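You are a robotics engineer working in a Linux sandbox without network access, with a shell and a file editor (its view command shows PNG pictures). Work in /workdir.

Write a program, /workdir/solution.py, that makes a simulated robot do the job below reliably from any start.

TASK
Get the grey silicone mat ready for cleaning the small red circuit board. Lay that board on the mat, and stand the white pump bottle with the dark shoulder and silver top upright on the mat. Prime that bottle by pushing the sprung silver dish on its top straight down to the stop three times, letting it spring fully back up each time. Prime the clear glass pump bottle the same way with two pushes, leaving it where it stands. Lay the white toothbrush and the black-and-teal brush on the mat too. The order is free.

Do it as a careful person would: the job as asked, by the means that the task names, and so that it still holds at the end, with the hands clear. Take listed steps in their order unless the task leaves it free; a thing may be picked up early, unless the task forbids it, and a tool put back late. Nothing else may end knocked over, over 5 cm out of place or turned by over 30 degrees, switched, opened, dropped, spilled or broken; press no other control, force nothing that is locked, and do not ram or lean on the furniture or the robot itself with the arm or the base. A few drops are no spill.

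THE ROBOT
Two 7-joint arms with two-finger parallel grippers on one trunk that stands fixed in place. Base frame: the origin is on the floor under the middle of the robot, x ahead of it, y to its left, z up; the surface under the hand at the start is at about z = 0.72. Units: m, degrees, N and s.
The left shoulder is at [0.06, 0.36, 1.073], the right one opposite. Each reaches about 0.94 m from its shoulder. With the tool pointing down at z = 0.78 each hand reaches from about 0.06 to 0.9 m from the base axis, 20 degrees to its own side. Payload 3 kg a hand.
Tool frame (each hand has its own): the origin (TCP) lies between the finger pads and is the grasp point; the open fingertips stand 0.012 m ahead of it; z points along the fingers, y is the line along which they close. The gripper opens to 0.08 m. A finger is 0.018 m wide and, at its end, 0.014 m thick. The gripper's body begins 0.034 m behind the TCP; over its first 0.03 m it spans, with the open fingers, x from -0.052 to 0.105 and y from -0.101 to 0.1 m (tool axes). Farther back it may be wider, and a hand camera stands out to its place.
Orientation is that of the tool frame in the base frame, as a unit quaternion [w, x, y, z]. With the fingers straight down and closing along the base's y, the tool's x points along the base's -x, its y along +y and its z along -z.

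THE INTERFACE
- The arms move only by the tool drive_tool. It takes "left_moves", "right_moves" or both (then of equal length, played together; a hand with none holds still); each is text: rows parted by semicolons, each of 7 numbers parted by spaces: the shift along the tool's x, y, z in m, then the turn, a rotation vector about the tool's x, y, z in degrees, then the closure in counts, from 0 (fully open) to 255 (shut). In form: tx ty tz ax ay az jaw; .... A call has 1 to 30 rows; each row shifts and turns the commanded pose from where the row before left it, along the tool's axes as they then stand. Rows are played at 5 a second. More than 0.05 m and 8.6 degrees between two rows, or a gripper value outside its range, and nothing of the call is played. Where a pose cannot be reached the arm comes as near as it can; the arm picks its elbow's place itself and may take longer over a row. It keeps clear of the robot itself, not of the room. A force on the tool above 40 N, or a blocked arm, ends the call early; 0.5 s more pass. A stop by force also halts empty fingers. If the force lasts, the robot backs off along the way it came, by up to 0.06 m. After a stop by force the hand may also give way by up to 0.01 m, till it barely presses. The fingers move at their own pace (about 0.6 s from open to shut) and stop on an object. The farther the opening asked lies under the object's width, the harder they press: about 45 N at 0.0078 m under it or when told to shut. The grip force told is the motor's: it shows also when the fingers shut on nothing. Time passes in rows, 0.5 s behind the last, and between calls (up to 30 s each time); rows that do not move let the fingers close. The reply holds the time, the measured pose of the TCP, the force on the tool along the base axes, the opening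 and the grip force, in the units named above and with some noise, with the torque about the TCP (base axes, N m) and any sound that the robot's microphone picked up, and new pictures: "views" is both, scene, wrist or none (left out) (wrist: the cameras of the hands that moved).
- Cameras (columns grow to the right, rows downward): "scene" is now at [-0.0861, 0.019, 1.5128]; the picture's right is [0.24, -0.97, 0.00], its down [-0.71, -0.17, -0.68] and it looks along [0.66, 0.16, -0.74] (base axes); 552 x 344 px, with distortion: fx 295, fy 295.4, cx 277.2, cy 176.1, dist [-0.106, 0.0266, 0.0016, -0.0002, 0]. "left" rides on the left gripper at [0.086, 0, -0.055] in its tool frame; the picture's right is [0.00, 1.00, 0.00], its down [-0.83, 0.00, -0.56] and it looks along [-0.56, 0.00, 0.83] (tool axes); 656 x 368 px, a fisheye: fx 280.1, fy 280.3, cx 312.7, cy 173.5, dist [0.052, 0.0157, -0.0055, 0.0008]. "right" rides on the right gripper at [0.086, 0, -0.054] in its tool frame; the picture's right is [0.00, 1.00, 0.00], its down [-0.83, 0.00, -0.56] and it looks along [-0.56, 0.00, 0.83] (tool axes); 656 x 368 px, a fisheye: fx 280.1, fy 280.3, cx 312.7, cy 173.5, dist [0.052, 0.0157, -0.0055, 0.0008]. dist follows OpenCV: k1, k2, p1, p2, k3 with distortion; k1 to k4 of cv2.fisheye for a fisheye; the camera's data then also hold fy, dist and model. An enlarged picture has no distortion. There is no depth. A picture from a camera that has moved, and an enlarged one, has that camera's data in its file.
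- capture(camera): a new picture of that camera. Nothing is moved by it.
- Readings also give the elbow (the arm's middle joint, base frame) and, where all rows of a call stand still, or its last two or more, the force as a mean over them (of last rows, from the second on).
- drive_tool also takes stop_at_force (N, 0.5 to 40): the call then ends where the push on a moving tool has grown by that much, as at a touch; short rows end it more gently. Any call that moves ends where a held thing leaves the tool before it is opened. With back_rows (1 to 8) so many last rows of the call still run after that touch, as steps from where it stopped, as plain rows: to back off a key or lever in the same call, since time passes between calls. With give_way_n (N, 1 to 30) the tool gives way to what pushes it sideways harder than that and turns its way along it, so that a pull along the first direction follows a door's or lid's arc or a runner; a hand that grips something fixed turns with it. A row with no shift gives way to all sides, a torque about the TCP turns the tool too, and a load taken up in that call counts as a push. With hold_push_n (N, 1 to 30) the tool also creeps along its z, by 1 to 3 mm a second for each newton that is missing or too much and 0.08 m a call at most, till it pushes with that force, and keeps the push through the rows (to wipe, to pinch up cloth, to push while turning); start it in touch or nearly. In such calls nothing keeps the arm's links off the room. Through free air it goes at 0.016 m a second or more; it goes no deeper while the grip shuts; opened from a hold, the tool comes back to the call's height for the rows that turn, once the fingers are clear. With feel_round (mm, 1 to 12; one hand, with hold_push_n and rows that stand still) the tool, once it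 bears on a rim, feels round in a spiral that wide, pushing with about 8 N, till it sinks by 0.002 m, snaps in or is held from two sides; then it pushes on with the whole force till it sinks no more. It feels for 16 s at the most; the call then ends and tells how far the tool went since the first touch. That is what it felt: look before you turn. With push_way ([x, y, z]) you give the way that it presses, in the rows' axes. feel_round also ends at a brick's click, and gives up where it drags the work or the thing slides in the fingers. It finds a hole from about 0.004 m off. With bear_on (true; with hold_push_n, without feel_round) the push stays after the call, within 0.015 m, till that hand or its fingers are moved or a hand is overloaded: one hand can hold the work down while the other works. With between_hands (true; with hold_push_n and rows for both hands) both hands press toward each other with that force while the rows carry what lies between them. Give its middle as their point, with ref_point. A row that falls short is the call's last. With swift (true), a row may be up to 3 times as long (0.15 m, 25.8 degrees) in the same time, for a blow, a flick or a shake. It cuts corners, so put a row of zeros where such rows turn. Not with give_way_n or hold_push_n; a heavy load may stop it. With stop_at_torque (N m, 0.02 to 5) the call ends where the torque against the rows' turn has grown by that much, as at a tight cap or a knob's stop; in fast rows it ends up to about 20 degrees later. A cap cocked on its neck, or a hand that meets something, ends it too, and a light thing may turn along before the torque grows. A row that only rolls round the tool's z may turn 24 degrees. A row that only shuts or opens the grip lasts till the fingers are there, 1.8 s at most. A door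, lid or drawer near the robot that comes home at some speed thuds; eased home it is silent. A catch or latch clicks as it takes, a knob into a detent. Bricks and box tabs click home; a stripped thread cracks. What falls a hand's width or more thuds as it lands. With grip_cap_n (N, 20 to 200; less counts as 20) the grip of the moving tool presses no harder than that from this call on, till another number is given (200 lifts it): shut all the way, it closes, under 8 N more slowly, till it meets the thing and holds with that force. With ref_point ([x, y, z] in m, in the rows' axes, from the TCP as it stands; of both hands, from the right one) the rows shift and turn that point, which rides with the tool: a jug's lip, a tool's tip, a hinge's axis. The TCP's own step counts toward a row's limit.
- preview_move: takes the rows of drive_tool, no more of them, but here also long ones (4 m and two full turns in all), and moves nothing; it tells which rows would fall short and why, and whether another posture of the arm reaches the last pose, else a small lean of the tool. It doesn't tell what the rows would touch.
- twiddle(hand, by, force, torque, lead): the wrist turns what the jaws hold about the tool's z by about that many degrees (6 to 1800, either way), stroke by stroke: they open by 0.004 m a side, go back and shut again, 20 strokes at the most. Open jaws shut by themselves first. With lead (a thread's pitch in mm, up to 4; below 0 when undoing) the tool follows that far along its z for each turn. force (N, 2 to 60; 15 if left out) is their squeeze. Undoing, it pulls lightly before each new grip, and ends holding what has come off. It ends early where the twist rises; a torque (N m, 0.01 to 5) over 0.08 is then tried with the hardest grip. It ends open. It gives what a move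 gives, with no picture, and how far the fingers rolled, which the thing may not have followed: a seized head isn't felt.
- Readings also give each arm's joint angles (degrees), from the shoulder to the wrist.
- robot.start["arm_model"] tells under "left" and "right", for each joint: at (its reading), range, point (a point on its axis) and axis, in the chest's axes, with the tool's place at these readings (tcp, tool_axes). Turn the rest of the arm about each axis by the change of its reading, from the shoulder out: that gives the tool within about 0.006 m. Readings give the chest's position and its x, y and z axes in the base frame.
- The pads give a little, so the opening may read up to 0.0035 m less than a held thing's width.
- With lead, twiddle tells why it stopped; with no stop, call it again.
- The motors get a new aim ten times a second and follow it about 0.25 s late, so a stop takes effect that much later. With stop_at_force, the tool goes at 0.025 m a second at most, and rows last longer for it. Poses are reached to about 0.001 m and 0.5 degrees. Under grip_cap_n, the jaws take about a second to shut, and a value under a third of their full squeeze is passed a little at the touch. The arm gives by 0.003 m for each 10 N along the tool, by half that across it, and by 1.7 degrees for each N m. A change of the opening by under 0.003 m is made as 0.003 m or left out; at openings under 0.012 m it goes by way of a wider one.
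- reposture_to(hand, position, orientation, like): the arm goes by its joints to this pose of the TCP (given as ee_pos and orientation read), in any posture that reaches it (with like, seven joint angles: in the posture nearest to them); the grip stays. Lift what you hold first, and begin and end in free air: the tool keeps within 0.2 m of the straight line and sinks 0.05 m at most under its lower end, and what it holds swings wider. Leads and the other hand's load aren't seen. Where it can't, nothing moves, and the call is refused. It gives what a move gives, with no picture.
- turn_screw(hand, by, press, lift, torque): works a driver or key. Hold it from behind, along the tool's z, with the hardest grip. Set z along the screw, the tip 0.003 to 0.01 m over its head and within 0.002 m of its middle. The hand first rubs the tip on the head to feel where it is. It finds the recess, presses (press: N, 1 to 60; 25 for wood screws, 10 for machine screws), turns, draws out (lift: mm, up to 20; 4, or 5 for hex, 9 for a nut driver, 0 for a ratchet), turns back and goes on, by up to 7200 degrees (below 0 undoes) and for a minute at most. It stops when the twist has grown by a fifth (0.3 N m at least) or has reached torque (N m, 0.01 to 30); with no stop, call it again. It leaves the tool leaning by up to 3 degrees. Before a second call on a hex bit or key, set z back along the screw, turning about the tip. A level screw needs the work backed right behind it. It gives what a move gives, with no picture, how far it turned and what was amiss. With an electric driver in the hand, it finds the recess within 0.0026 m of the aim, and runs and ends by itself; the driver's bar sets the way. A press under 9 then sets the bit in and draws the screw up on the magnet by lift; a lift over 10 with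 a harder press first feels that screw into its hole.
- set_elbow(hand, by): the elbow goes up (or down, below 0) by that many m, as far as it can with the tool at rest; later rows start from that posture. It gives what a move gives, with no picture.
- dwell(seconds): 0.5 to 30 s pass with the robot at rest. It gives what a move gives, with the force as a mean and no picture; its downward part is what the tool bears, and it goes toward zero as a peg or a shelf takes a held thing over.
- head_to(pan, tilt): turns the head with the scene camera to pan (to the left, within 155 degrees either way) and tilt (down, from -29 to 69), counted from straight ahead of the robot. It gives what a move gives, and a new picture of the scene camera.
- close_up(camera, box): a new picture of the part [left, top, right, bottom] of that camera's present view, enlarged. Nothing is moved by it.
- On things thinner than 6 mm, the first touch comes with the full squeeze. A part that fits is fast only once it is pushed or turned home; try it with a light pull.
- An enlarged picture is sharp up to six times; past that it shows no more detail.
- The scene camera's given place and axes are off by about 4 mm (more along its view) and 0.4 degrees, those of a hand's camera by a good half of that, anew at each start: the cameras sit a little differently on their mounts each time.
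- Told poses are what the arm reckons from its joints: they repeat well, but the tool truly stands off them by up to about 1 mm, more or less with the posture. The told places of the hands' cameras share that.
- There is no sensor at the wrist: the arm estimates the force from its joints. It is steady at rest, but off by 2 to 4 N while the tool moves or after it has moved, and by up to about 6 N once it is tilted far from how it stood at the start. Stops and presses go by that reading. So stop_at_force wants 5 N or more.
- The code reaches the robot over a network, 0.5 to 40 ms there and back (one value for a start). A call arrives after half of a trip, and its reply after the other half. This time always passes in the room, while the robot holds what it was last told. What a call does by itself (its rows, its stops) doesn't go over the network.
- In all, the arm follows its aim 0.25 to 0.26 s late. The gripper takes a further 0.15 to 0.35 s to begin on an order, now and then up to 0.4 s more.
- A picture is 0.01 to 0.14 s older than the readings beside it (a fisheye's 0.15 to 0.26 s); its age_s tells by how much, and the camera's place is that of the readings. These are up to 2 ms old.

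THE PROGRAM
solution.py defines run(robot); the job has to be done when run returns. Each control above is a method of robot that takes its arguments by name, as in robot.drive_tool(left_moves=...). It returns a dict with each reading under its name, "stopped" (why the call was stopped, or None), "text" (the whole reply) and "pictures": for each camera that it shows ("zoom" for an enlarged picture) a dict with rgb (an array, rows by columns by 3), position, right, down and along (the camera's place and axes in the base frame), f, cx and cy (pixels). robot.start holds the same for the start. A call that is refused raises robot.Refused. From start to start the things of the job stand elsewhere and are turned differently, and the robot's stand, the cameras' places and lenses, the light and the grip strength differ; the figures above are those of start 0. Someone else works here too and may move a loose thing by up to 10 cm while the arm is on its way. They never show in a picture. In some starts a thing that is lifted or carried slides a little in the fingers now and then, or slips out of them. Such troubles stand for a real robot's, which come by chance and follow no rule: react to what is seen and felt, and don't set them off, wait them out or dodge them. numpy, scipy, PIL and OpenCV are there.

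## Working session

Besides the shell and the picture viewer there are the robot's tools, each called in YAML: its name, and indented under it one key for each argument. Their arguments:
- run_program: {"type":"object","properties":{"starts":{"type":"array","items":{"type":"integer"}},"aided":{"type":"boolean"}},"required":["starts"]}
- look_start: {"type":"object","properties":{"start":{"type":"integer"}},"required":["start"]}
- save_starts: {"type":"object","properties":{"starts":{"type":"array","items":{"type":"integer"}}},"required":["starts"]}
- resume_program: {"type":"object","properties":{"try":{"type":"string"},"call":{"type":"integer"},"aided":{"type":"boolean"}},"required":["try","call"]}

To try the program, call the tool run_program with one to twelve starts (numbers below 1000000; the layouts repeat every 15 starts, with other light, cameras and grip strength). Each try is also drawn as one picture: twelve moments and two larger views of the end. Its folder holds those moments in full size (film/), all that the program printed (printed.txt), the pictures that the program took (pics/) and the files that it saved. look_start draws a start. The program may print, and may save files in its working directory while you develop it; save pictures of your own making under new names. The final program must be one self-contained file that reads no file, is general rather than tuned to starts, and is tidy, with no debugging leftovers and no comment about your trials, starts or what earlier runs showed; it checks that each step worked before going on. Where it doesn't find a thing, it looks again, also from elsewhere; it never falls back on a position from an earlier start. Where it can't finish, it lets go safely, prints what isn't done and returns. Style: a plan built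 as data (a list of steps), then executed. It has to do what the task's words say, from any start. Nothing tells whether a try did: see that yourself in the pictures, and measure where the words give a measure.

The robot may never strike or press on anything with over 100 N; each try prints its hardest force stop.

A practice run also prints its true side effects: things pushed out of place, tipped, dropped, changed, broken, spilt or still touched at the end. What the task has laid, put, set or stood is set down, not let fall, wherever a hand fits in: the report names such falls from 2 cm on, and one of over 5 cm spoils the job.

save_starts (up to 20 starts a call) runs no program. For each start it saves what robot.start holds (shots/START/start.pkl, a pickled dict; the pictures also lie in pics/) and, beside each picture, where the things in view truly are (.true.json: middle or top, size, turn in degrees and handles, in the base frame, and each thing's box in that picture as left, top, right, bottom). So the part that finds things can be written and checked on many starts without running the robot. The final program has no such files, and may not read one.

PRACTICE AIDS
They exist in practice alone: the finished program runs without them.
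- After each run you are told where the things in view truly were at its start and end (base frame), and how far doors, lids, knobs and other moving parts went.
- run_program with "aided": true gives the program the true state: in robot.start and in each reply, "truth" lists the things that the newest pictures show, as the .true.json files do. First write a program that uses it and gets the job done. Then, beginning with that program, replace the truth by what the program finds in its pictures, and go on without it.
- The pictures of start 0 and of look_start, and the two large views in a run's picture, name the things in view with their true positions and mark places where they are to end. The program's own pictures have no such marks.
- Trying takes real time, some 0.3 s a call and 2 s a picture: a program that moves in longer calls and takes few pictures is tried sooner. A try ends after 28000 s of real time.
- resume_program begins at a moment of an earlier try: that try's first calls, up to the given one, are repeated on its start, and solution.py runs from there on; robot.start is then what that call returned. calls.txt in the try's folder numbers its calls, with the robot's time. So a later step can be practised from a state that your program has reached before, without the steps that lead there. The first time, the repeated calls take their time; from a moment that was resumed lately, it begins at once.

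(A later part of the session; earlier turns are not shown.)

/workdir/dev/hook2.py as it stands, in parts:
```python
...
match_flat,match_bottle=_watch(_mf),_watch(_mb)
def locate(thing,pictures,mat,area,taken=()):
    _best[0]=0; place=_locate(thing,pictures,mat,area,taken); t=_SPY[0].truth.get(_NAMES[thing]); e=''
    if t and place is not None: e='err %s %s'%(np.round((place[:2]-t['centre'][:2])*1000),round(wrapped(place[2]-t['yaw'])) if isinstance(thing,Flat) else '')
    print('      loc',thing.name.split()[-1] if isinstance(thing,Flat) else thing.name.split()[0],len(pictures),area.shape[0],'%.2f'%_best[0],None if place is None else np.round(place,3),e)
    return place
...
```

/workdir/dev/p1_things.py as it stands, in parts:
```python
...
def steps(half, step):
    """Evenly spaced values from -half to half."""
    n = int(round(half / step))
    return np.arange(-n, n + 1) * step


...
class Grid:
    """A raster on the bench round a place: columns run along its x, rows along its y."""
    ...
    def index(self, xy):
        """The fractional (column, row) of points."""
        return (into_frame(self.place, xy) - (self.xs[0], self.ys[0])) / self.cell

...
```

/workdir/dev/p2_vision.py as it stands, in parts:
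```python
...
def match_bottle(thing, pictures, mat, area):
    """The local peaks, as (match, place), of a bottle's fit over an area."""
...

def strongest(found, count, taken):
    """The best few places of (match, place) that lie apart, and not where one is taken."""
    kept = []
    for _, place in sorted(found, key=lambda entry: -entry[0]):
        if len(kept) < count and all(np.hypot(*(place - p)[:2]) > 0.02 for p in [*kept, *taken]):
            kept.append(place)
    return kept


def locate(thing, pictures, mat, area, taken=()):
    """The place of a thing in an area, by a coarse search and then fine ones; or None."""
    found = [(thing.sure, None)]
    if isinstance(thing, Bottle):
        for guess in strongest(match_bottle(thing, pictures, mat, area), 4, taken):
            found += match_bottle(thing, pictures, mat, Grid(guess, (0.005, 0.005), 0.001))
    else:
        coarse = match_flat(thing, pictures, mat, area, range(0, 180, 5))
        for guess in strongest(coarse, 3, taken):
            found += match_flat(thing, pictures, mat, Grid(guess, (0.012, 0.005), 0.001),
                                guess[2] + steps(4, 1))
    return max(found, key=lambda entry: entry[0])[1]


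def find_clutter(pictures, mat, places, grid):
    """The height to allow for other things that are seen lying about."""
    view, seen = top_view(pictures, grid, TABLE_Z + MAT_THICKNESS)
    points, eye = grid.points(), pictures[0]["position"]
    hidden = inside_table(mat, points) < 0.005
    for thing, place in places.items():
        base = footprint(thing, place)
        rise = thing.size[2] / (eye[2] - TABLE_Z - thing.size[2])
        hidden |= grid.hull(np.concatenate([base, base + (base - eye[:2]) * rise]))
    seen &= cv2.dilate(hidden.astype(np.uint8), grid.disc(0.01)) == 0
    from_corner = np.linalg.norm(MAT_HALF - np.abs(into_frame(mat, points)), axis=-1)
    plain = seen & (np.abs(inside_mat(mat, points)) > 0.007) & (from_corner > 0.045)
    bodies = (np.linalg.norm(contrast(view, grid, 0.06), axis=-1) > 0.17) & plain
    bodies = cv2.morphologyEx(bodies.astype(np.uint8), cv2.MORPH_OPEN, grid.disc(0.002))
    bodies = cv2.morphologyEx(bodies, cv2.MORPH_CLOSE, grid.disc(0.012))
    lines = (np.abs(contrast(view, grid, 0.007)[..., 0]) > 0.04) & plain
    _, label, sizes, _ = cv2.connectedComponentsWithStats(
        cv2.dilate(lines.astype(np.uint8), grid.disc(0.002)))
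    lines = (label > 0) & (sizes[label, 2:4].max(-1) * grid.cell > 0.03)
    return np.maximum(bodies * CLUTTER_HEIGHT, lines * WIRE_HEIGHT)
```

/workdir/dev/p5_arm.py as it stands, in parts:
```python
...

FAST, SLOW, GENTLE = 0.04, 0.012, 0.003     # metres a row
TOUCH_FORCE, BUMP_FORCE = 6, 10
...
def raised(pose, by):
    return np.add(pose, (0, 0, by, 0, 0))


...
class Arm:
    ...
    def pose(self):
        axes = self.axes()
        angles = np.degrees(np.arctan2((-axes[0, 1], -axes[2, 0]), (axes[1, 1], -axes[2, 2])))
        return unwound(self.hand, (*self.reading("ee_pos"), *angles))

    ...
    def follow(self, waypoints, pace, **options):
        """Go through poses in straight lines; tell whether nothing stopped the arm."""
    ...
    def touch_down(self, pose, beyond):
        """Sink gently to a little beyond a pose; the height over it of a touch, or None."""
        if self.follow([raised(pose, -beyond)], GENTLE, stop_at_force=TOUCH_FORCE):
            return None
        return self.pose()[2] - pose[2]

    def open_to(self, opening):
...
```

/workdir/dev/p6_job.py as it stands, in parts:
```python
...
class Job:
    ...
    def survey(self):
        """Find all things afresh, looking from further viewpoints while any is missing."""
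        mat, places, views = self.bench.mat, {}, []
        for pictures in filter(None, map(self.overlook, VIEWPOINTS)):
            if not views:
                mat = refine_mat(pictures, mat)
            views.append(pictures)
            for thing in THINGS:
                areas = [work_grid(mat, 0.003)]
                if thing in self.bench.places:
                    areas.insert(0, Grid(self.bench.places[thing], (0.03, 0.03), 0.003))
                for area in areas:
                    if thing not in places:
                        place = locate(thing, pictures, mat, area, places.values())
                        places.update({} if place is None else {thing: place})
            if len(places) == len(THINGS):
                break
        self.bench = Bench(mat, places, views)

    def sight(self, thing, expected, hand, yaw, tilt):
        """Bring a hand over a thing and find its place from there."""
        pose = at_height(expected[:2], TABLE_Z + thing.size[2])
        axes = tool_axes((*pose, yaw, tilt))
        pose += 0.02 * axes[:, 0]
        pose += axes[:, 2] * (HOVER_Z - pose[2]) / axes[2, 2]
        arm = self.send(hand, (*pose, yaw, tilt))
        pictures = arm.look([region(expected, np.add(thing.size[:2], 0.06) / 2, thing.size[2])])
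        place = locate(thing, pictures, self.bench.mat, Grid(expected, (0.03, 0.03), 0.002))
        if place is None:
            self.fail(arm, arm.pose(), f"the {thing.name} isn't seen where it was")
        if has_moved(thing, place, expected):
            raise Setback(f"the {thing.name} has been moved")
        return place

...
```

```bash
cd /workdir/dev; cat p3_room.py p4_plan.py; cat build.sh
```

```text
# ------------------------------------------------------------------ reach and room for the hand

SHOULDERS = {"left": (0.06, 0.36, 1.073), "right": (0.06, -0.36, 1.073)}
PARKING = {"right": (0.36, -0.42, 1.35, 0, 0), "left": (0.36, 0.42, 1.35, 0, 0)}
HOVER_Z = 0.93                      # the empty hand travels and looks from this height up
FULL_OPENING = 0.08
MARGINS = (0.005, 0.012, 0.022, 0.04)   # sideways gaps to keep: the first is a must
CROWDING_COSTS = (30, 8, 2, 0.5)        # what it costs to give up each of them


def tool_axes(poses):
    """The tool's axes at a pose, or at each of several, as the columns of a matrix."""
    angles = np.asarray(poses, float)[..., 3:] * (1, -1)
    return Rotation.from_euler("ZY", angles, degrees=True).as_matrix() * (-1, 1, -1)


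def from_tool(poses, points):
    return poses[:, None, :3] + points @ tool_axes(poses).swapaxes(1, 2)


def bearing(hand, xy):
    """The direction from the shoulder to points."""
    return np.degrees(np.arctan2(xy[..., 1] - SHOULDERS[hand][1], xy[..., 0] - SHOULDERS[hand][0]))


def unwound(hand, poses):
    """Poses with their yaw counted so that no way between two crosses the wrist's stop."""
    poses = np.array(poses, float)
    poses[..., 3] = bearing(hand, poses) + wrapped(poses[..., 3] - bearing(hand, poses))
    return poses


def strain(hand, poses):
    """What poses cost an arm in stretch and twist; infinite where they are out of reach."""
    along = tool_axes(poses)[..., 2]
    flange = poses[..., :3] - 0.207 * along - SHOULDERS[hand]
    depth = (flange * along).sum(-1)
    stretch = np.hypot(depth, np.linalg.norm(flange - depth[..., None] * along, axis=-1) - 0.088)
    twist = (poses[..., 3] - bearing(hand, poses)) * (1 if hand == "right" else -1)
    cost = (twist / 70) ** 2 + np.maximum(np.abs(stretch - 0.495) - 0.17, 0) / 0.02
    return np.where((np.abs(stretch - 0.495) < 0.21) & (np.abs(twist - 25) < 130), cost, np.inf)


def hand_points(opening):
    """The undersides of the fingers, the gripper and the wrist, in the tool frame."""
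    fingers = [(x, side * (opening / 2 + out), z) for side in (-1, 1) for x in (-0.009, 0.009)
               for out, z in ((0, 0.012), (0.014, 0.012), (0.024, 0), (0.036, -0.015))]
    body = pairs((-0.025, 0, 0.025), np.linspace(-0.103, 0.103, 9))
    camera_mount = pairs((-0.054, 0.055, 0.08, 0.107), (-0.02, 0.02))
    flange = pairs((-0.08, -0.04), (-0.08, -0.04))
    wrist = turned(np.arange(0, 360, 24), 0.11, 0)
    return np.concatenate([fingers, at_height(body, -0.031), at_height(camera_mount, -0.036),
                           at_height(flange, -0.105), at_height(wrist, -0.17)])


class Bench:
    """What is known of the bench: the mat, the things' places and the height of all else."""

    def __init__(self, mat, places, views=()):
        self.mat, self.places = mat, places
        self.grid, fine = work_grid(mat, 0.003, border=0.25), work_grid(mat, 0.001)
        points = self.grid.points()
        self.heights = (floor_z(mat, points) - TABLE_Z).astype(np.float32)
        balls = [(height + radius, x, y, radius) for one, other, radius in EQUIPMENT
                 for x, y, height in np.linspace(one, other, 40)]
        for top, x, y, radius in sorted(balls):
            middle = np.rint(self.grid.index(from_frame(mat, x, y))).astype(int)
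            cv2.circle(self.heights, middle.tolist(), round(radius / self.grid.cell), top, -1)
        for pictures in views:
            clutter = np.pad(find_clutter(pictures, mat, places, fine)[1:-1, 1:-1], 1)
            np.maximum(self.heights, fine.sample(clutter, points), out=self.heights)

    def is_on_mat(self, thing, place):
        return inside_mat(self.mat, footprint(thing, place)).min() > 0.004


class Relief:
    """The height of all that is on the bench, but for one thing, widened by each margin."""

    def __init__(self, bench, places, without=None):
        self.mat, self.grid = bench.mat, bench.grid
        heights = bench.heights.copy()
        for thing, place in places.items():
            if thing is not without:
                covered = self.grid.hull(footprint(thing, place))
                heights[covered] = np.maximum(heights[covered], thing.size[2] + MAT_THICKNESS)
        self.levels = TABLE_Z + np.stack([cv2.dilate(heights, self.grid.disc(margin))
                                          for margin in MARGINS], -1)

    def depths(self, points):
        """How deep each set of points lies in the relief, for each margin."""
        return (self.grid.sample(self.levels, points[..., :2]) - points[..., 2:]).max(-2)

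    def crowding(self, points):
        """What each set of points costs for lying near things; infinite where it would touch."""
        depths = self.depths(points)
        cost = np.clip(depths / 0.01, 0, 1) @ CROWDING_COSTS
        return np.where(depths[..., 0] > 0.004, np.inf, cost)

    def standing(self, thing, places):
        """The crowding of a thing at each of several places."""
        return self.crowding(at_height(footprint(thing, places),
                                       floor_z(self.mat, places[:, None, :2])))


def route(hand, start, goal, points, relief, clearance, over_table=False):
    """The cost and poses of the lowest way with one bend that keeps points clear of the relief."""
    along, aside, turn = np.reshape(
        np.meshgrid((0.15, 0.5, 0.85), steps(0.18, 0.03), (0, 0.5, 1)), (3, -1))
    way = goal - start
    bends = start + along[:, None] * way
    bends[:, :2] += turned(np.degrees(np.arctan2(way[1], way[0])), 0, aside)
    bends[:, 3] = start[3] + turn * way[3]
    ways = np.concatenate([np.linspace(start, bends, 14, endpoint=False, axis=1),
                           np.linspace(bends, goal, 15, axis=1)], 1)
    swept = from_tool(ways.reshape(-1, 5), points)
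    lifts = np.maximum(relief.depths(swept) + clearance, 0).reshape(len(ways), -1, len(MARGINS))
    lift = maximum_filter1d(lifts[..., 1], 3)
    ways[..., 2] += lift
    hops = np.diff(ways, axis=1)
    length = np.linalg.norm(hops[..., :2], axis=-1)
    cost = (((lift.max(1) - clearance).clip(0) / 0.018) ** 2 + 3 * length.sum(1)
            + 150 * ((lifts[:, 1:, 1:] - clearance).clip(0, 0.05).mean(-1) * length).sum(1)
            + np.abs(hops[..., 3]).max(1) / 20
            + strain(hand, ways.reshape(-1, 5)).reshape(len(ways), -1).clip(0, 300).mean(1))
    if over_table:
        cost += 300 * (0.03 - inside_table(relief.mat, ways[..., :2]).min(1)).clip(0)
    return cost.min(), ways[cost.argmin()]


# ------------------------------------------------------------------ the plan

PUSHES = {GLASS_BOTTLE: 2, WHITE_BOTTLE: 3}
TO_MAT = (BOARD, TOOTHBRUSH, BRUSH, WHITE_BOTTLE)

FINGER_GAP = 0.002          # between the fingertips and the bench while they hold a flat thing
CAP_HEIGHT = 0.093          # where a bottle is held
CARRY_CLEARANCE = 0.015
RELEASE_PLAY = 0.014        # how much wider than a thing the jaws open to let go of it


@dataclass(frozen=True)
class Grip:
    """A way to hold a thing: which hand, where along it, the tool's yaw against it, its tilt."""
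    hand: str
    along: float
    turn: float
    tilt: float
    width: float

    @property
    def opening(self):
        return min(self.width + 0.026, FULL_OPENING)

    def poses(self, thing, places, mat):
        """The tool's pose for the thing at a place, or at each of several."""
        tips = 0.012 * np.cos(np.radians(self.tilt)) + 0.009 * np.sin(np.radians(self.tilt))
        height = CAP_HEIGHT if isinstance(thing, Bottle) else tips + FINGER_GAP
        xy = places[..., :2] + turned(places[..., 2], self.along, 0)
        rest = np.broadcast_arrays(floor_z(mat, places[..., :2]) + height,
                                   places[..., 2] + self.turn, self.tilt)
        return unwound(self.hand, np.concatenate([xy, np.stack(rest, -1)], -1))


@dataclass(frozen=True, eq=False)
class Put:
    """Pick a thing up where it is and set it down at the goal."""
    thing: object
    place: np.ndarray
    goal: np.ndarray
    grip: Grip

    def __str__(self):
        return "put the %s at (%.2f, %.2f) with the %s hand" % (
            self.thing.name, *self.goal[:2], self.grip.hand)


@dataclass(frozen=True, eq=False)
class Prime:
    """Push a bottle's dish to its stop so many times with the shut fingertips."""
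    thing: Bottle
    place: np.ndarray
    pushes: int
    hand: str
    yaw: float
    tilt: float

    def __str__(self):
        return "push the dish of the %s %d time(s) with the %s hand" % (
            self.thing.name, self.pushes, self.hand)


def dish_pose(thing, place, mat, yaw, tilt):
    """The pose in which the shut fingertips just touch the middle of a bottle's dish."""
    tip = (0.009 if tilt else 0.0, 0, 0.012)
    dish = at_height(place[:2], floor_z(mat, place[:2]) + thing.size[2])
    return np.array([*(dish - tool_axes((0, 0, 0, yaw, tilt)) @ tip), yaw, tilt])


def carry_route(put, relief):
    """The cost and poses of the way from the step's place to its goal."""
    start, goal = (put.grip.poses(put.thing, place, relief.mat) for place in (put.place, put.goal))
    load = at_height(footprint(put.thing, put.place), floor_z(relief.mat, put.place[:2]))
    points = np.concatenate([hand_points(put.grip.width), (load - start[:3]) @ tool_axes(start)])
    return route(put.grip.hand, start, goal, points, relief, CARRY_CLEARANCE, over_table=True)


class Planner:
    """Builds the list of steps that is left to do."""

    def __init__(self, bench, failures):
        self.bench, self.mat, self.failures = bench, bench.mat, failures
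        self.goals = cache(self.goals)

    def effort(self, hand, poses):
        """The strain of poses, and more for those near one that has failed before."""
        cost = strain(hand, poses)
        for failed_hand, pose in self.failures:
            near = ((np.linalg.norm(poses[..., :2] - pose[:2], axis=-1) < 0.03)
                    & (np.abs(poses[..., 3] - pose[3]) < 20))
            cost = cost + 15 * near * (failed_hand == hand)
        return cost

    def grips(self, thing, place, relief):
        """The best few (cost, grip) for each hand and tilt."""
        is_round = isinstance(thing, Bottle)
        for hand, tilt in product(SHOULDERS, (0, 10, 20) if is_round else (0, 14)):
            options = []
            for (along, turn, width, cost), more in product(
                    thing.holds, range(0, 360, 15 if is_round else 180)):
                grip = Grip(hand, along, turn + more, tilt, width)
                pose = grip.poses(thing, place[None], self.mat)
                cost += (self.effort(hand, pose) + tilt / (5 if is_round else 2)
                         + relief.crowding(from_tool(pose, hand_points(grip.opening))))[0]
                if cost < np.inf:
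                    options.append((cost, grip))
            yield from sorted(options, key=lambda option: option[0])[:2 if is_round else 4]

    def goals(self, thing, on_mat):
        """The places that suit a thing, on the mat or else near it, and their costs."""
        ys = np.arange(0.1, 0.33, 0.01) if on_mat else np.arange(0.38, 0.7, 0.025)
        spots = from_frame(self.mat, *pairs(np.arange(-0.18, 0.11, 0.01), ys).T)
        places = np.concatenate([at_height(spots, self.mat[2] + yaw) for yaw in range(0, 360, 15)])
        covered = footprint(thing, places)
        inside = inside_mat(self.mat, covered)
        if on_mat:
            room, cost = inside.min(1), 10 * into_frame(self.mat, places)[:, 1]
        else:
            room = np.minimum(-inside.max(1), inside_table(self.mat, covered).min(1) - 0.02)
            cost = 20 + 60 * np.linalg.norm(into_frame(self.mat, places) - (-0.1, 0.35), axis=1)
        cost += 300 * (0.025 - room).clip(0)
        free = (room > 0.014) & (Relief(self.bench, {}).standing(thing, places) < np.inf)
        return places[free], cost[free]

    def puts(self, thing, places, on_mat):
        """Up to three different (cost, Put) for a thing, with the things at these places."""
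        place, relief = places[thing], Relief(self.bench, places, thing)
        goals, goal_costs = self.goals(thing, on_mat)
        goal_costs = goal_costs + relief.standing(thing, goals) / 2
        options = []
        for grip_cost, grip in self.grips(thing, place, relief) if len(goals) else ():
            poses = grip.poses(thing, goals, self.mat)
            turn = np.abs(poses[:, 3] - grip.poses(thing, place, self.mat)[3])
            cost = grip_cost + goal_costs + self.effort(grip.hand, poses) + turn / 90
            best = np.argsort(cost)[:800]
            cost = cost[best] + relief.crowding(
                from_tool(poses[best], hand_points(grip.width + RELEASE_PLAY)))
            options += [(c, goal, grip) for c, goal in zip(cost, goals[best]) if c < np.inf]
        chosen = []
        for cost, goal, grip in sorted(options, key=lambda option: option[0]):
            if all(np.hypot(*(goal - put.goal)[:2]) > 0.045 for _, put in chosen):
                put = Put(thing, place, goal, grip)
                chosen.append((cost + carry_route(put, relief)[0], put))
                if len(chosen) == 3:
                    break
        return chosen

    def waiting(self, places):
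        return [thing for thing in TO_MAT
                if thing in places and not self.bench.is_on_mat(thing, places[thing])]

    def sequels(self, spent, puts, places):
        """The states that one more Put leads to.

        A thing that no hand can take to the mat at once is put near it, for the other hand.
        """
        for thing in self.waiting(places):
            options = self.puts(thing, places, on_mat=True)
            if not options and all(put.thing is not thing for put in puts):
                options = self.puts(thing, places, on_mat=False)
            in_the_way = 2 * len(self.waiting(places)) * isinstance(thing, Bottle)
            for cost, put in options:
                yield spent + cost + in_the_way, puts + [put], {**places, thing: put.goal}

    def moves(self):
        """The Puts that bring most things onto the mat, by a beam search over their order."""
        def rank(state):
            return state[0] + 100 * len(self.waiting(state[2]))

        beam = [(0.0, [], self.bench.places)]
        best = beam[0]
        while beam and self.waiting(best[2]):
            beam = sorted((sequel for state in beam for sequel in self.sequels(*state)), key=rank)[:8]
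            best = min([best, *beam], key=rank)
        return best[1]

    def prime(self, thing, places, pushes):
        """The Prime for a bottle, as a list that is empty if there is nothing to be done."""
        if thing not in places or not pushes:
            return []
        relief, options = Relief(self.bench, places, thing), []
        for hand, yaw, tilt in product(SHOULDERS, range(-120, 121, 8), (0, 10, 20, 30)):
            pose = dish_pose(thing, places[thing], self.mat, yaw, tilt)[None]
            cost = (self.effort(hand, pose) + tilt / 5
                    + relief.crowding(from_tool(pose - (0, 0, 0.015, 0, 0), hand_points(0))))[0]
            options.append((cost, Prime(thing, places[thing], pushes, hand, yaw, tilt)))
        cost, step = min(options, key=lambda option: option[0])
        return [step] if cost < np.inf else []

    def plan(self, pushes_left):
        puts = self.moves()
        final = {**self.bench.places, **{put.thing: put.goal for put in puts}}
        return (self.prime(GLASS_BOTTLE, self.bench.places, pushes_left[GLASS_BOTTLE]) + puts
                + self.prime(WHITE_BOTTLE, final, pushes_left[WHITE_BOTTLE]))
#!/bin/sh
cd /workdir/dev
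cat p1_things.py p2_vision.py p3_room.py p4_plan.py p5_arm.py p6_job.py > /workdir/solution.py
[ "$1" = dev ] && cat hook2.py >> /workdir/solution.py
python3 -c "import ast;ast.parse(open('/workdir/solution.py').read())" && wc -l /workdir/solution.py
```

```bash
cd /workdir/dev; python3 - <<'E'
import re
p='p5_arm.py'; s=open(p).read()
s=s.replace('''FAST, SLOW, GENTLE = 0.04, 0.012, 0.003     # metres a row''','''FAST, SLOW, GENTLE, CREEP = 0.04, 0.012, 0.003, 0.001   # metres a row''')
s=s.replace('''        if self.follow([raised(pose, -beyond)], GENTLE, stop_at_force=TOUCH_FORCE):
            return None
        return self.pose()[2] - pose[2]
''','''        for height, pace in ((0.003, GENTLE), (-beyond, CREEP)):
            if not self.follow([raised(pose, height)], pace, stop_at_force=TOUCH_FORCE):
                return self.pose()[2] - pose[2]
        return None
''')
open(p,'w').write(s)
p='p2_vision.py'; s=open(p).read()
s=s.replace('''def strongest(found, count, taken):
    """The best few places of (match, place) that lie apart, and not where one is taken."""
    kept = []
    for _, place in sorted(found, key=lambda entry: -entry[0]):
        if len(kept) < count and all(np.hypot(*(place - p)[:2]) > 0.02 for p in [*kept, *taken]):
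            kept.append(place)
    return kept
''','''def strongest(found, count, taken, gap):
    """The best few places of (match, place) that lie apart, and a gap away from those taken."""
    kept = []
    for _, place in sorted(found, key=lambda entry: -entry[0]):
        if (len(kept) < count and all(np.hypot(*(place - other)[:2]) > 0.02 for other in kept)
                and all(np.hypot(*(place - other)[:2]) > gap for other in taken)):
            kept.append(place)
    return kept
''')
s=s.replace("strongest(match_bottle(thing, pictures, mat, area), 4, taken)","strongest(match_bottle(thing, pictures, mat, area), 4, taken, thing.size[1] / 2)")
s=s.replace("strongest(coarse, 3, taken)","strongest(coarse, 3, taken, 0.012)")
open(p,'w').write(s)
E
grep -n "strongest" p2_vision.py; head -3 p2_vision.py; tail -3 p1_things.py
```

```text
222:def strongest(found, count, taken, gap):
236:        for guess in strongest(match_bottle(thing, pictures, mat, area), 4, taken, thing.size[1] / 2):
240:        for guess in strongest(coarse, 3, taken, 0.012):
# ------------------------------------------------------------------ vision


    return places[..., None, :2] + turned(places[..., 2:], *points.T)
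```

```bash
cd /workdir/dev; python3 - <<'E'
p='p2_vision.py'; s=open(p).read()
a=s.index('def strongest('); b=s.index('def find_clutter')
s=s[:a]+'''def strongest(found, count, barred):
    """The best few places of (match, place) that lie apart and outside each (place, radius)."""
    kept = []
    for _, place in sorted(found, key=lambda entry: -entry[0]):
        if len(kept) < count and all(np.hypot(*(place - other)[:2]) > radius
                                     for other, radius in barred + kept):
            kept.append((place, 0.02))
    return [place for place, _ in kept]


def locate(thing, pictures, mat, area, others):
    """The place of a thing in an area, apart from the places of others; or None."""
    barred = [(place, 0.4 * (thing.size[1] + other.size[1])) for other, place in others.items()]
    found = [(thing.sure, None)]
    if isinstance(thing, Bottle):
        for guess in strongest(match_bottle(thing, pictures, mat, area), 4, barred):
            found += match_bottle(thing, pictures, mat, Grid(guess, (0.005, 0.005), 0.001))
    else:
        coarse = match_flat(thing, pictures, mat, area, range(0, 180, 5))
        for guess in strongest(coarse, 3, barred):
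            found += match_flat(thing, pictures, mat, Grid(guess, (0.012, 0.005), 0.001),
                                guess[2] + steps(4, 1))
    return max(found, key=lambda entry: entry[0])[1]


'''+s[b:]
open(p,'w').write(s)
p='p6_job.py'; s=open(p).read()
s=s.replace("locate(thing, pictures, mat, area, places.values())","locate(thing, pictures, mat, area, places)")
s=s.replace("Grid(expected, (0.03, 0.03), 0.002))","Grid(expected, (0.03, 0.03), 0.002), {})")
open(p,'w').write(s)
p='hook2.py'; s=open(p).read()
s=s.replace("def locate(thing,pictures,mat,area,taken=()):","def locate(thing,pictures,mat,area,taken):")
open(p,'w').write(s)
E
./build.sh dev
cat > /workdir/dev/brief.sh <<'E'
#!/bin/sh
# usage: brief.sh RUNPREFIX
for d in /workdir/runs/$1_start*; do echo "=== $d"; grep -v "loc \|TRUTH\|  put the\|  push the\|touch \|width \|down \|Now:\|real \| push " $d/log.txt | cut -c1-150 | grep -v "PLAN 0s"; echo "   pushes:" $(grep "  push [-0-9]" $d/log.txt | awk '{print $3"/"$4"/"substr($6,1,1)}'); echo "   touch:" $(grep "  touch " $d/log.txt | awk '{printf "%.1f ", $3*1000}') " down:" $(grep "  down " $d/log.txt | awk '{printf "%.1f ", $3*1000}'); done
E
chmod +x /workdir/dev/brief.sh
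```

```text
1232 /workdir/solution.py
```

run_program:
  starts: [20,22,25,26,28,29,40,41]
  aided: true

```text
start 20: the program ran to its end; ended at 388 s after 164 calls; force stops 0; side effects: none; picture: runs/009_start20/film.png
truly, at the start (base frame, m): charger board middle [0.514, -0.08, 0.728], turned 95.0 degrees; silicone work mat middle [0.601, -0.476, 0.722], turned -90.0 degrees; alcohol pump bottle middle [0.696, 0.111, 0.766], turned -81.0 degrees; pump bottle dish middle [0.696, 0.111, 0.835], slid to -0.0 (shut 0.0, open 0.006); glass dispenser dish middle [0.735, -0.235, 0.841], slid to -0.0 (shut 0.0, open 0.006); cleaning toothbrush middle [0.413, 0.254, 0.727], turned -105.0 degrees; detail brush middle [0.554, 0.263, 0.727], turned 151.0 degrees; video microscope middle [0.471, -0.584, 1.011], slid to -0.0 (shut -0.02, open 0.02); video cable middle [0.562, -0.582, 1.161]; focus knob middle [0.588, -0.561, 0.993], turned to -0.3 degrees (shut -180.0, open 180.0); microscope head arm middle [0.623, -0.536, 0.951], turned to -0.0 degrees (shut -35.0, open 35.0); zoom ring middle [0.463, -0.579, 0.943], turned to 0.0 degrees (shut 0.0, open 120.0); ring light lead middle [0.541, -0.544, 0.902]; camera power lead middle [0.51, -0.627, 1.089]; head lock knob middle [0.65, -0.567, 0.994], turned to 0.0 degrees (shut 0.0, open 180.0); microscope boom link middle [0.726, -0.487, 0.95], turned to -0.0 degrees (shut -18.0, open 4.0)
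truly, at the end (base frame, m): charger board middle [0.512, -0.183, 0.731], turned 90.0 degrees; silicone work mat middle [0.601, -0.476, 0.722], turned -90.0 degrees; alcohol pump bottle middle [0.527, -0.329, 0.77], turned -127.0 degrees; pump bottle dish middle [0.527, -0.329, 0.838], slid to -0.0 (shut 0.0, open 0.006); glass dispenser dish middle [0.735, -0.234, 0.841], slid to -0.0 (shut 0.0, open 0.006); cleaning toothbrush middle [0.549, -0.25, 0.73], turned -150.0 degrees; detail brush middle [0.433, -0.236, 0.73], turned 90.0 degrees; video cable middle [0.562, -0.582, 1.161]; camera power lead middle [0.51, -0.627, 1.089]; video microscope middle [0.471, -0.584, 1.011], slid to -0.0 (shut -0.02, open 0.02); focus knob middle [0.588, -0.561, 0.993], turned to -0.3 degrees (shut -180.0, open 180.0); zoom ring middle [0.463, -0.579, 0.943], turned to 0.0 degrees (shut 0.0, open 120.0)
truly, parts that move: pump bottle dish slides from 0 (shut) to 6 (open) mm: -0 at the start, -0 to 6 on the way, -0 at the end; glass dispenser dish slides from 0 (shut) to 6 (open) mm: -0 at the start, -0 to 6 on the way, -0 at the end; video microscope slides from -20 (shut) to 20 (open) mm: -0 at the start, -0 to -0 on the way, -0 at the end; focus knob turns from -180 (shut) to 180 (open) degrees: -0.3 at the start, -0.3 to -0.3 on the way, -0.3 at the end; microscope head arm turns from -35 (shut) to 35 (open) degrees: -0 at the start, -0 to -0 on the way, -0 at the end; zoom ring turns from 0 (shut) to 120 (open) degrees: 0 at the start, 0 to 0 on the way, 0 at the end; head lock knob turns from 0 (shut) to 180 (open) degrees: 0 at the start, 0 to 0 on the way, 0 at the end; microscope boom link turns from -18 (shut) to 4 (open) degrees: -0 at the start, -0 to -0 on the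 way, -0 at the end

start 22: the program ran to its end; ended at 374 s after 157 calls; force stops 0; side effects: none; picture: runs/009_start22/film.png
truly, at the start (base frame, m): charger board middle [0.495, -0.003, 0.728], turned 48.0 degrees; silicone work mat middle [0.651, -0.426, 0.722], turned -90.0 degrees; alcohol pump bottle middle [0.739, 0.148, 0.766], turned 147.0 degrees; pump bottle dish middle [0.739, 0.148, 0.835], slid to -0.0 (shut 0.0, open 0.006); glass dispenser dish middle [0.785, -0.185, 0.841], slid to -0.0 (shut 0.0, open 0.006); cleaning toothbrush middle [0.664, 0.321, 0.727], turned -176.0 degrees; detail brush middle [0.478, 0.262, 0.727], turned -59.0 degrees; video microscope middle [0.521, -0.534, 1.011], slid to -0.0 (shut -0.02, open 0.02); zoom ring middle [0.513, -0.529, 0.943], turned to 0.0 degrees (shut 0.0, open 120.0); ring light lead middle [0.59, -0.494, 0.902]; focus knob middle [0.638, -0.511, 0.993], turned to -0.3 degrees (shut -180.0, open 180.0); microscope head arm middle [0.673, -0.486, 0.951], turned to -0.0 degrees (shut -35.0, open 35.0); camera power lead middle [0.559, -0.577, 1.089]; pump bottle pump cap middle [0.739, 0.148, 0.811], turned 147.0 degrees; ring light knob middle [0.483, -0.559, 0.867], turned to 180.0 degrees (shut 0.0, open 270.0); microscope boom link middle [0.775, -0.437, 0.95], turned to -0.0 degrees (shut -18.0, open 4.0)
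truly, at the end (base frame, m): charger board middle [0.582, -0.245, 0.731], turned 29.0 degrees; silicone work mat middle [0.651, -0.426, 0.722], turned -90.0 degrees; alcohol pump bottle middle [0.542, -0.185, 0.77], turned 146.0 degrees; pump bottle dish middle [0.542, -0.185, 0.838], slid to -0.0 (shut 0.0, open 0.006); glass dispenser dish middle [0.785, -0.185, 0.841], slid to -0.0 (shut 0.0, open 0.006); cleaning toothbrush middle [0.612, -0.135, 0.73], turned 165.0 degrees; detail brush middle [0.48, -0.206, 0.73], turned -91.0 degrees; video cable middle [0.611, -0.532, 1.161]; camera power lead middle [0.559, -0.577, 1.089]; video microscope middle [0.521, -0.534, 1.011], slid to -0.0 (shut -0.02, open 0.02); zoom ring middle [0.513, -0.529, 0.943], turned to 0.0 degrees (shut 0.0, open 120.0)
truly, parts that move: pump bottle dish slides from 0 (shut) to 6 (open) mm: -0 at the start, -0 to 6 on the way, -0 at the end; glass dispenser dish slides from 0 (shut) to 6 (open) mm: -0 at the start, -0 to 6 on the way, -0 at the end; video microscope slides from -20 (shut) to 20 (open) mm: -0 at the start, -0 to -0 on the way, -0 at the end; zoom ring turns from 0 (shut) to 120 (open) degrees: 0 at the start, 0 to 0 on the way, 0 at the end; focus knob turns from -180 (shut) to 180 (open) degrees: -0.3 at the start, -0.3 to -0.3 on the way, -0.3 at the end; microscope head arm turns from -35 (shut) to 35 (open) degrees: -0 at the start, -0 to -0 on the way, -0 at the end; ring light knob turns from 0 (shut) to 270 (open) degrees: 180 at the start, 180 to 180 on the way, 180 at the end; microscope boom link turns from -18 (shut) to 4 (open) degrees: -0 at the start, -0 to -0 on the way, -0 at the end

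start 25: the program ran to its end; ended at 378 s after 157 calls; force stops 0; side effects: none; picture: runs/009_start25/film.png
truly, at the start (base frame, m): charger board middle [0.575, 0.093, 0.728], turned 51.0 degrees; silicone work mat middle [0.651, -0.426, 0.722], turned -90.0 degrees; alcohol pump bottle middle [0.756, 0.144, 0.766], turned -11.0 degrees; pump bottle dish middle [0.756, 0.144, 0.835], slid to -0.0 (shut 0.0, open 0.006); glass dispenser dish middle [0.785, -0.185, 0.841], slid to -0.0 (shut 0.0, open 0.006); cleaning toothbrush middle [0.519, 0.267, 0.727], turned 161.0 degrees; detail brush middle [0.617, 0.41, 0.727], turned -46.0 degrees; focus knob middle [0.638, -0.511, 0.993], turned to -0.3 degrees (shut -180.0, open 180.0); microscope head arm middle [0.673, -0.486, 0.951], turned to -0.0 degrees (shut -35.0, open 35.0); video cable middle [0.611, -0.532, 1.161]; microscope boom link middle [0.775, -0.437, 0.95], turned to -0.0 degrees (shut -18.0, open 4.0); head lock knob middle [0.7, -0.517, 0.994], turned to 0.0 degrees (shut 0.0, open 180.0); video microscope middle [0.521, -0.534, 1.011], slid to -0.0 (shut -0.02, open 0.02); ring light lead middle [0.59, -0.494, 0.902]; camera power lead middle [0.559, -0.577, 1.089]; microscope boom middle [0.861, -0.272, 0.92], turned to 0.0 degrees (shut -4.0, open 18.0)
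truly, at the end (base frame, m): charger board middle [0.579, -0.244, 0.731], turned 29.0 degrees; silicone work mat middle [0.651, -0.426, 0.722], turned -90.0 degrees; alcohol pump bottle middle [0.54, -0.174, 0.77], turned -26.0 degrees; pump bottle dish middle [0.54, -0.174, 0.838], slid to -0.0 (shut 0.0, open 0.006); glass dispenser dish middle [0.785, -0.185, 0.841], slid to -0.0 (shut 0.0, open 0.006); cleaning toothbrush middle [0.477, -0.205, 0.73], turned 90.0 degrees; detail brush middle [0.62, -0.157, 0.73], turned -45.0 degrees; video cable middle [0.611, -0.532, 1.161]; camera power lead middle [0.559, -0.577, 1.089]; video microscope middle [0.521, -0.534, 1.011], slid to -0.0 (shut -0.02, open 0.02); zoom ring middle [0.513, -0.529, 0.943], turned to 0.0 degrees (shut 0.0, open 120.0)
truly, parts that move: pump bottle dish slides from 0 (shut) to 6 (open) mm: -0 at the start, -0 to 6 on the way, -0 at the end; glass dispenser dish slides from 0 (shut) to 6 (open) mm: -0 at the start, -0 to 6 on the way, -0 at the end; focus knob turns from -180 (shut) to 180 (open) degrees: -0.3 at the start, -0.3 to -0.3 on the way, -0.3 at the end; microscope head arm turns from -35 (shut) to 35 (open) degrees: -0 at the start, -0 to -0 on the way, -0 at the end; microscope boom link turns from -18 (shut) to 4 (open) degrees: -0 at the start, -0 to -0 on the way, -0 at the end; head lock knob turns from 0 (shut) to 180 (open) degrees: 0 at the start, 0 to 0 on the way, 0 at the end; video microscope slides from -20 (shut) to 20 (open) mm: -0 at the start, -0 to -0 on the way, -0 at the end; microscope boom turns from -4 (shut) to 18 (open) degrees: 0 at the start, 0 to 0 on the way, 0 at the end

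start 26: the program ran to its end; ended at 374 s after 160 calls; force stops 1, the hardest at 40 N; side effects: none; picture: runs/009_start26/film.png
truly, at the start (base frame, m): charger board middle [0.526, 0.033, 0.728], turned 170.0 degrees; silicone work mat middle [0.651, -0.426, 0.722], turned -90.0 degrees; alcohol pump bottle middle [0.748, 0.143, 0.766], turned 170.0 degrees; pump bottle dish middle [0.748, 0.143, 0.835], slid to -0.0 (shut 0.0, open 0.006); glass dispenser dish middle [0.785, -0.185, 0.841], slid to -0.0 (shut 0.0, open 0.006); cleaning toothbrush middle [0.545, 0.277, 0.727], turned -88.0 degrees; detail brush middle [0.642, 0.331, 0.727], turned 161.0 degrees; microscope head arm middle [0.673, -0.486, 0.951], turned to -0.0 degrees (shut -35.0, open 35.0); focus knob middle [0.638, -0.511, 0.993], turned to -0.3 degrees (shut -180.0, open 180.0); ring light lead middle [0.59, -0.494, 0.902]; microscope boom link middle [0.775, -0.437, 0.95], turned to -0.0 degrees (shut -18.0, open 4.0); video microscope middle [0.521, -0.534, 1.011], slid to -0.0 (shut -0.02, open 0.02); zoom ring middle [0.513, -0.529, 0.943], turned to 0.0 degrees (shut 0.0, open 120.0); glass dispenser pump cap middle [0.785, -0.185, 0.817], turned -110.0 degrees; head lock knob middle [0.7, -0.517, 0.994], turned to 0.0 degrees (shut 0.0, open 180.0); solder wire middle [0.65, -0.237, 0.725]
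truly, at the end (base frame, m): charger board middle [0.599, -0.238, 0.731], turned -180.0 degrees; silicone work mat middle [0.651, -0.426, 0.722], turned -90.0 degrees; alcohol pump bottle middle [0.527, -0.186, 0.77], turned 170.0 degrees; pump bottle dish middle [0.527, -0.186, 0.838], slid to -0.0 (shut 0.0, open 0.006); glass dispenser dish middle [0.785, -0.185, 0.841], slid to -0.0 (shut 0.0, open 0.006); cleaning toothbrush middle [0.598, -0.156, 0.73], turned -30.0 degrees; detail brush middle [0.476, -0.296, 0.73], turned 90.0 degrees; video cable middle [0.611, -0.532, 1.161]; camera power lead middle [0.559, -0.577, 1.089]; video microscope middle [0.521, -0.534, 1.011], slid to -0.0 (shut -0.02, open 0.02); zoom ring middle [0.513, -0.529, 0.943], turned to 0.0 degrees (shut 0.0, open 120.0)
truly, parts that move: pump bottle dish slides from 0 (shut) to 6 (open) mm: -0 at the start, -0 to 6 on the way, -0 at the end; glass dispenser dish slides from 0 (shut) to 6 (open) mm: -0 at the start, -0 to 6 on the way, -0 at the end; microscope head arm turns from -35 (shut) to 35 (open) degrees: -0 at the start, -0 to -0 on the way, -0 at the end; focus knob turns from -180 (shut) to 180 (open) degrees: -0.3 at the start, -0.3 to -0.3 on the way, -0.3 at the end; microscope boom link turns from -18 (shut) to 4 (open) degrees: -0 at the start, -0 to -0 on the way, -0 at the end; video microscope slides from -20 (shut) to 20 (open) mm: -0 at the start, -0 to -0 on the way, -0 at the end; zoom ring turns from 0 (shut) to 120 (open) degrees: 0 at the start, 0 to 0 on the way, 0 at the end; head lock knob turns from 0 (shut) to 180 (open) degrees: 0 at the start, 0 to 0 on the way, 0 at the end

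start 28: the program ran to its end; ended at 340 s after 144 calls; force stops 0; side effects: none; picture: runs/009_start28/film.png
truly, at the start (base frame, m): charger board middle [0.676, 0.079, 0.728], turned 136.0 degrees; silicone work mat middle [0.651, -0.426, 0.722], turned -90.0 degrees; alcohol pump bottle middle [0.768, 0.167, 0.766], turned -11.0 degrees; pump bottle dish middle [0.768, 0.167, 0.835], slid to -0.0 (shut 0.0, open 0.006); glass dispenser dish middle [0.785, -0.185, 0.841], slid to -0.0 (shut 0.0, open 0.006); cleaning toothbrush middle [0.53, 0.231, 0.727], turned -76.0 degrees; detail brush middle [0.595, 0.385, 0.727], turned -173.0 degrees; pump bottle pump cap middle [0.768, 0.167, 0.811], turned -11.0 degrees; air hose middle [0.952, 0.249, 0.986]; microscope head arm middle [0.673, -0.486, 0.951], turned to -0.0 degrees (shut -35.0, open 35.0); focus knob middle [0.638, -0.511, 0.993], turned to -0.3 degrees (shut -180.0, open 180.0); ring light lead middle [0.59, -0.494, 0.902]; video microscope middle [0.521, -0.534, 1.011], slid to -0.0 (shut -0.02, open 0.02); glass dispenser pump cap middle [0.785, -0.185, 0.817], turned -110.0 degrees; solder wire middle [0.65, -0.237, 0.725]; zoom ring middle [0.513, -0.529, 0.943], turned to 0.0 degrees (shut 0.0, open 120.0)
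truly, at the end (base frame, m): charger board middle [0.537, -0.208, 0.731], turned 179.0 degrees; silicone work mat middle [0.651, -0.426, 0.722], turned -90.0 degrees; alcohol pump bottle middle [0.66, -0.137, 0.77], turned -26.0 degrees; pump bottle dish middle [0.66, -0.137, 0.838], slid to -0.0 (shut 0.0, open 0.006); glass dispenser dish middle [0.785, -0.185, 0.841], slid to -0.0 (shut 0.0, open 0.006); cleaning toothbrush middle [0.479, -0.253, 0.73], turned -91.0 degrees; detail brush middle [0.538, -0.127, 0.73], turned 164.0 degrees; video cable middle [0.611, -0.532, 1.161]; camera power lead middle [0.559, -0.577, 1.089]; video microscope middle [0.521, -0.534, 1.011], slid to -0.0 (shut -0.02, open 0.02); zoom ring middle [0.513, -0.529, 0.943], turned to 0.0 degrees (shut 0.0, open 120.0)
truly, parts that move: pump bottle dish slides from 0 (shut) to 6 (open) mm: -0 at the start, -0 to 6 on the way, -0 at the end; glass dispenser dish slides from 0 (shut) to 6 (open) mm: -0 at the start, -0 to 6 on the way, -0 at the end; microscope head arm turns from -35 (shut) to 35 (open) degrees: -0 at the start, -0 to -0 on the way, -0 at the end; focus knob turns from -180 (shut) to 180 (open) degrees: -0.3 at the start, -0.3 to -0.3 on the way, -0.3 at the end; video microscope slides from -20 (shut) to 20 (open) mm: -0 at the start, -0 to -0 on the way, -0 at the end; zoom ring turns from 0 (shut) to 120 (open) degrees: 0 at the start, 0 to 0 on the way, 0 at the end; voltage knob turns from 0 (shut) to 270 (open) degrees: 0 at the start, 0 to 0 on the way, 0 at the end; microscope boom turns from -4 (shut) to 18 (open) degrees: 0 at the start, 0 to 0 on the way, 0 at the end

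start 29: the program ran to its end; ended at 364 s after 148 calls; force stops 0; side effects: none; picture: runs/009_start29/film.png
truly, at the start (base frame, m): charger board middle [0.546, 0.036, 0.728], turned 54.0 degrees; silicone work mat middle [0.651, -0.426, 0.722], turned -90.0 degrees; alcohol pump bottle middle [0.705, 0.111, 0.766], turned -142.0 degrees; pump bottle dish middle [0.705, 0.111, 0.835], slid to -0.0 (shut 0.0, open 0.006); glass dispenser dish middle [0.785, -0.185, 0.841], slid to -0.0 (shut 0.0, open 0.006); cleaning toothbrush middle [0.538, 0.26, 0.727], turned -101.0 degrees; detail brush middle [0.534, 0.125, 0.727], turned -170.0 degrees; video microscope middle [0.521, -0.534, 1.011], slid to -0.0 (shut -0.02, open 0.02); video cable middle [0.611, -0.532, 1.161]; camera power lead middle [0.559, -0.577, 1.089]; focus knob middle [0.638, -0.511, 0.993], turned to -0.3 degrees (shut -180.0, open 180.0); zoom ring middle [0.513, -0.529, 0.943], turned to 0.0 degrees (shut 0.0, open 120.0); ring light lead middle [0.59, -0.494, 0.902]; microscope head arm middle [0.673, -0.486, 0.951], turned to -0.0 degrees (shut -35.0, open 35.0); head lock knob middle [0.7, -0.517, 0.994], turned to 0.0 degrees (shut 0.0, open 180.0); pump bottle pump cap middle [0.705, 0.111, 0.811], turned -142.0 degrees
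truly, at the end (base frame, m): charger board middle [0.582, -0.245, 0.731], turned 30.0 degrees; silicone work mat middle [0.651, -0.426, 0.722], turned -90.0 degrees; alcohol pump bottle middle [0.541, -0.133, 0.77], turned -142.0 degrees; pump bottle dish middle [0.541, -0.133, 0.838], slid to -0.0 (shut 0.0, open 0.006); glass dispenser dish middle [0.785, -0.185, 0.841], slid to -0.0 (shut 0.0, open 0.006); cleaning toothbrush middle [0.482, -0.252, 0.73], turned -90.0 degrees; detail brush middle [0.643, -0.166, 0.73], turned -165.0 degrees; video cable middle [0.611, -0.532, 1.161]; camera power lead middle [0.559, -0.577, 1.089]; video microscope middle [0.521, -0.534, 1.011], slid to -0.0 (shut -0.02, open 0.02); zoom ring middle [0.513, -0.529, 0.943], turned to 0.0 degrees (shut 0.0, open 120.0)
truly, parts that move: pump bottle dish slides from 0 (shut) to 6 (open) mm: -0 at the start, -0 to 6 on the way, -0 at the end; glass dispenser dish slides from 0 (shut) to 6 (open) mm: -0 at the start, -0 to 6 on the way, -0 at the end; video microscope slides from -20 (shut) to 20 (open) mm: -0 at the start, -0 to -0 on the way, -0 at the end; focus knob turns from -180 (shut) to 180 (open) degrees: -0.3 at the start, -0.3 to -0.3 on the way, -0.3 at the end; zoom ring turns from 0 (shut) to 120 (open) degrees: 0 at the start, 0 to 0 on the way, 0 at the end; microscope head arm turns from -35 (shut) to 35 (open) degrees: -0 at the start, -0 to -0 on the way, -0 at the end; head lock knob turns from 0 (shut) to 180 (open) degrees: 0 at the start, 0 to 0 on the way, 0 at the end; microscope boom turns from -4 (shut) to 18 (open) degrees: 0 at the start, 0 to 0 on the way, 0 at the end

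start 40: the program ran to its end; ended at 374 s after 157 calls; force stops 0; side effects: none; picture: runs/009_start40/film.png
truly, at the start (base frame, m): charger board middle [0.575, 0.093, 0.728], turned 51.0 degrees; silicone work mat middle [0.651, -0.426, 0.722], turned -90.0 degrees; alcohol pump bottle middle [0.756, 0.144, 0.766], turned -11.0 degrees; pump bottle dish middle [0.756, 0.144, 0.835], slid to -0.0 (shut 0.0, open 0.006); glass dispenser dish middle [0.785, -0.185, 0.841], slid to -0.0 (shut 0.0, open 0.006); cleaning toothbrush middle [0.519, 0.267, 0.727], turned 161.0 degrees; detail brush middle [0.617, 0.41, 0.727], turned -46.0 degrees; video microscope middle [0.521, -0.534, 1.011], slid to -0.0 (shut -0.02, open 0.02); video cable middle [0.611, -0.532, 1.161]; focus knob middle [0.638, -0.511, 0.993], turned to -0.3 degrees (shut -180.0, open 180.0); pump bottle pump cap middle [0.756, 0.144, 0.811], turned -11.0 degrees; zoom ring middle [0.513, -0.529, 0.943], turned to 0.0 degrees (shut 0.0, open 120.0); microscope head arm middle [0.673, -0.486, 0.951], turned to -0.0 degrees (shut -35.0, open 35.0); ring light lead middle [0.59, -0.494, 0.902]; air hose middle [0.952, 0.249, 0.986]; camera power lead middle [0.559, -0.577, 1.089]
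truly, at the end (base frame, m): charger board middle [0.584, -0.242, 0.731], turned 29.0 degrees; silicone work mat middle [0.651, -0.426, 0.722], turned -90.0 degrees; alcohol pump bottle middle [0.545, -0.173, 0.77], turned -12.0 degrees; pump bottle dish middle [0.545, -0.173, 0.838], slid to -0.0 (shut 0.0, open 0.006); glass dispenser dish middle [0.785, -0.185, 0.841], slid to -0.0 (shut 0.0, open 0.006); cleaning toothbrush middle [0.486, -0.2, 0.73], turned 90.0 degrees; detail brush middle [0.625, -0.153, 0.73], turned -46.0 degrees; video cable middle [0.611, -0.532, 1.161]; camera power lead middle [0.559, -0.577, 1.089]; video microscope middle [0.521, -0.534, 1.011], slid to -0.0 (shut -0.02, open 0.02); zoom ring middle [0.513, -0.529, 0.943], turned to 0.0 degrees (shut 0.0, open 120.0)
truly, parts that move: pump bottle dish slides from 0 (shut) to 6 (open) mm: -0 at the start, -0 to 6 on the way, -0 at the end; glass dispenser dish slides from 0 (shut) to 6 (open) mm: -0 at the start, -0 to 6 on the way, -0 at the end; video microscope slides from -20 (shut) to 20 (open) mm: -0 at the start, -0 to -0 on the way, -0 at the end; focus knob turns from -180 (shut) to 180 (open) degrees: -0.3 at the start, -0.3 to -0.3 on the way, -0.3 at the end; zoom ring turns from 0 (shut) to 120 (open) degrees: 0 at the start, 0 to 0 on the way, 0 at the end; microscope head arm turns from -35 (shut) to 35 (open) degrees: -0 at the start, -0 to -0 on the way, -0 at the end; voltage knob turns from 0 (shut) to 270 (open) degrees: 0 at the start, 0 to 0 on the way, 0 at the end; microscope boom turns from -4 (shut) to 18 (open) degrees: 0 at the start, 0 to 0 on the way, 0 at the end

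start 41: the program ran to its end; ended at 459 s after 194 calls; force stops 0; side effects: none; picture: runs/009_start41/film.png
truly, at the start (base frame, m): charger board middle [0.526, 0.033, 0.728], turned 170.0 degrees; silicone work mat middle [0.651, -0.426, 0.722], turned -90.0 degrees; alcohol pump bottle middle [0.748, 0.143, 0.766], turned 170.0 degrees; pump bottle dish middle [0.748, 0.143, 0.835], slid to -0.0 (shut 0.0, open 0.006); glass dispenser dish middle [0.785, -0.185, 0.841], slid to -0.0 (shut 0.0, open 0.006); cleaning toothbrush middle [0.545, 0.277, 0.727], turned -88.0 degrees; detail brush middle [0.642, 0.331, 0.727], turned 161.0 degrees; video cable middle [0.612, -0.532, 1.161]; focus knob middle [0.638, -0.511, 0.993], turned to -0.3 degrees (shut -180.0, open 180.0); video microscope middle [0.521, -0.534, 1.011], slid to -0.0 (shut -0.02, open 0.02); microscope head arm middle [0.673, -0.486, 0.951], turned to -0.0 degrees (shut -35.0, open 35.0); camera power lead middle [0.56, -0.577, 1.089]; head lock knob middle [0.7, -0.517, 0.994], turned to 0.0 degrees (shut 0.0, open 180.0); ring light lead middle [0.591, -0.494, 0.902]; zoom ring middle [0.513, -0.529, 0.943], turned to 0.0 degrees (shut 0.0, open 120.0); microscope boom link middle [0.776, -0.437, 0.95], turned to -0.0 degrees (shut -18.0, open 4.0)
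truly, at the end (base frame, m): charger board middle [0.599, -0.236, 0.731], turned -180.0 degrees; silicone work mat middle [0.651, -0.426, 0.722], turned -90.0 degrees; alcohol pump bottle middle [0.619, -0.137, 0.77], turned 170.0 degrees; pump bottle dish middle [0.619, -0.137, 0.838], slid to -0.0 (shut 0.0, open 0.006); glass dispenser dish middle [0.785, -0.184, 0.841], slid to -0.0 (shut 0.0, open 0.006); cleaning toothbrush middle [0.479, -0.254, 0.73], turned -90.0 degrees; detail brush middle [0.531, -0.143, 0.73], turned 149.0 degrees; video cable middle [0.612, -0.532, 1.161]; camera power lead middle [0.56, -0.577, 1.089]; video microscope middle [0.521, -0.534, 1.011], slid to -0.0 (shut -0.02, open 0.02); zoom ring middle [0.513, -0.529, 0.943], turned to 0.0 degrees (shut 0.0, open 120.0)
truly, parts that move: pump bottle dish slides from 0 (shut) to 6 (open) mm: -0 at the start, -0 to 6 on the way, -0 at the end; glass dispenser dish slides from 0 (shut) to 6 (open) mm: -0 at the start, -0 to 6 on the way, -0 at the end; focus knob turns from -180 (shut) to 180 (open) degrees: -0.3 at the start, -0.3 to -0.3 on the way, -0.3 at the end; video microscope slides from -20 (shut) to 20 (open) mm: -0 at the start, -0 to -0 on the way, -0 at the end; microscope head arm turns from -35 (shut) to 35 (open) degrees: -0 at the start, -0 to -0 on the way, -0 at the end; head lock knob turns from 0 (shut) to 180 (open) degrees: 0 at the start, 0 to 0 on the way, 0 at the end; zoom ring turns from 0 (shut) to 120 (open) degrees: 0 at the start, 0 to 0 on the way, 0 at the end; microscope boom link turns from -18 (shut) to 4 (open) degrees: -0 at the start, -0 to -0 on the way, -0 at the end
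```

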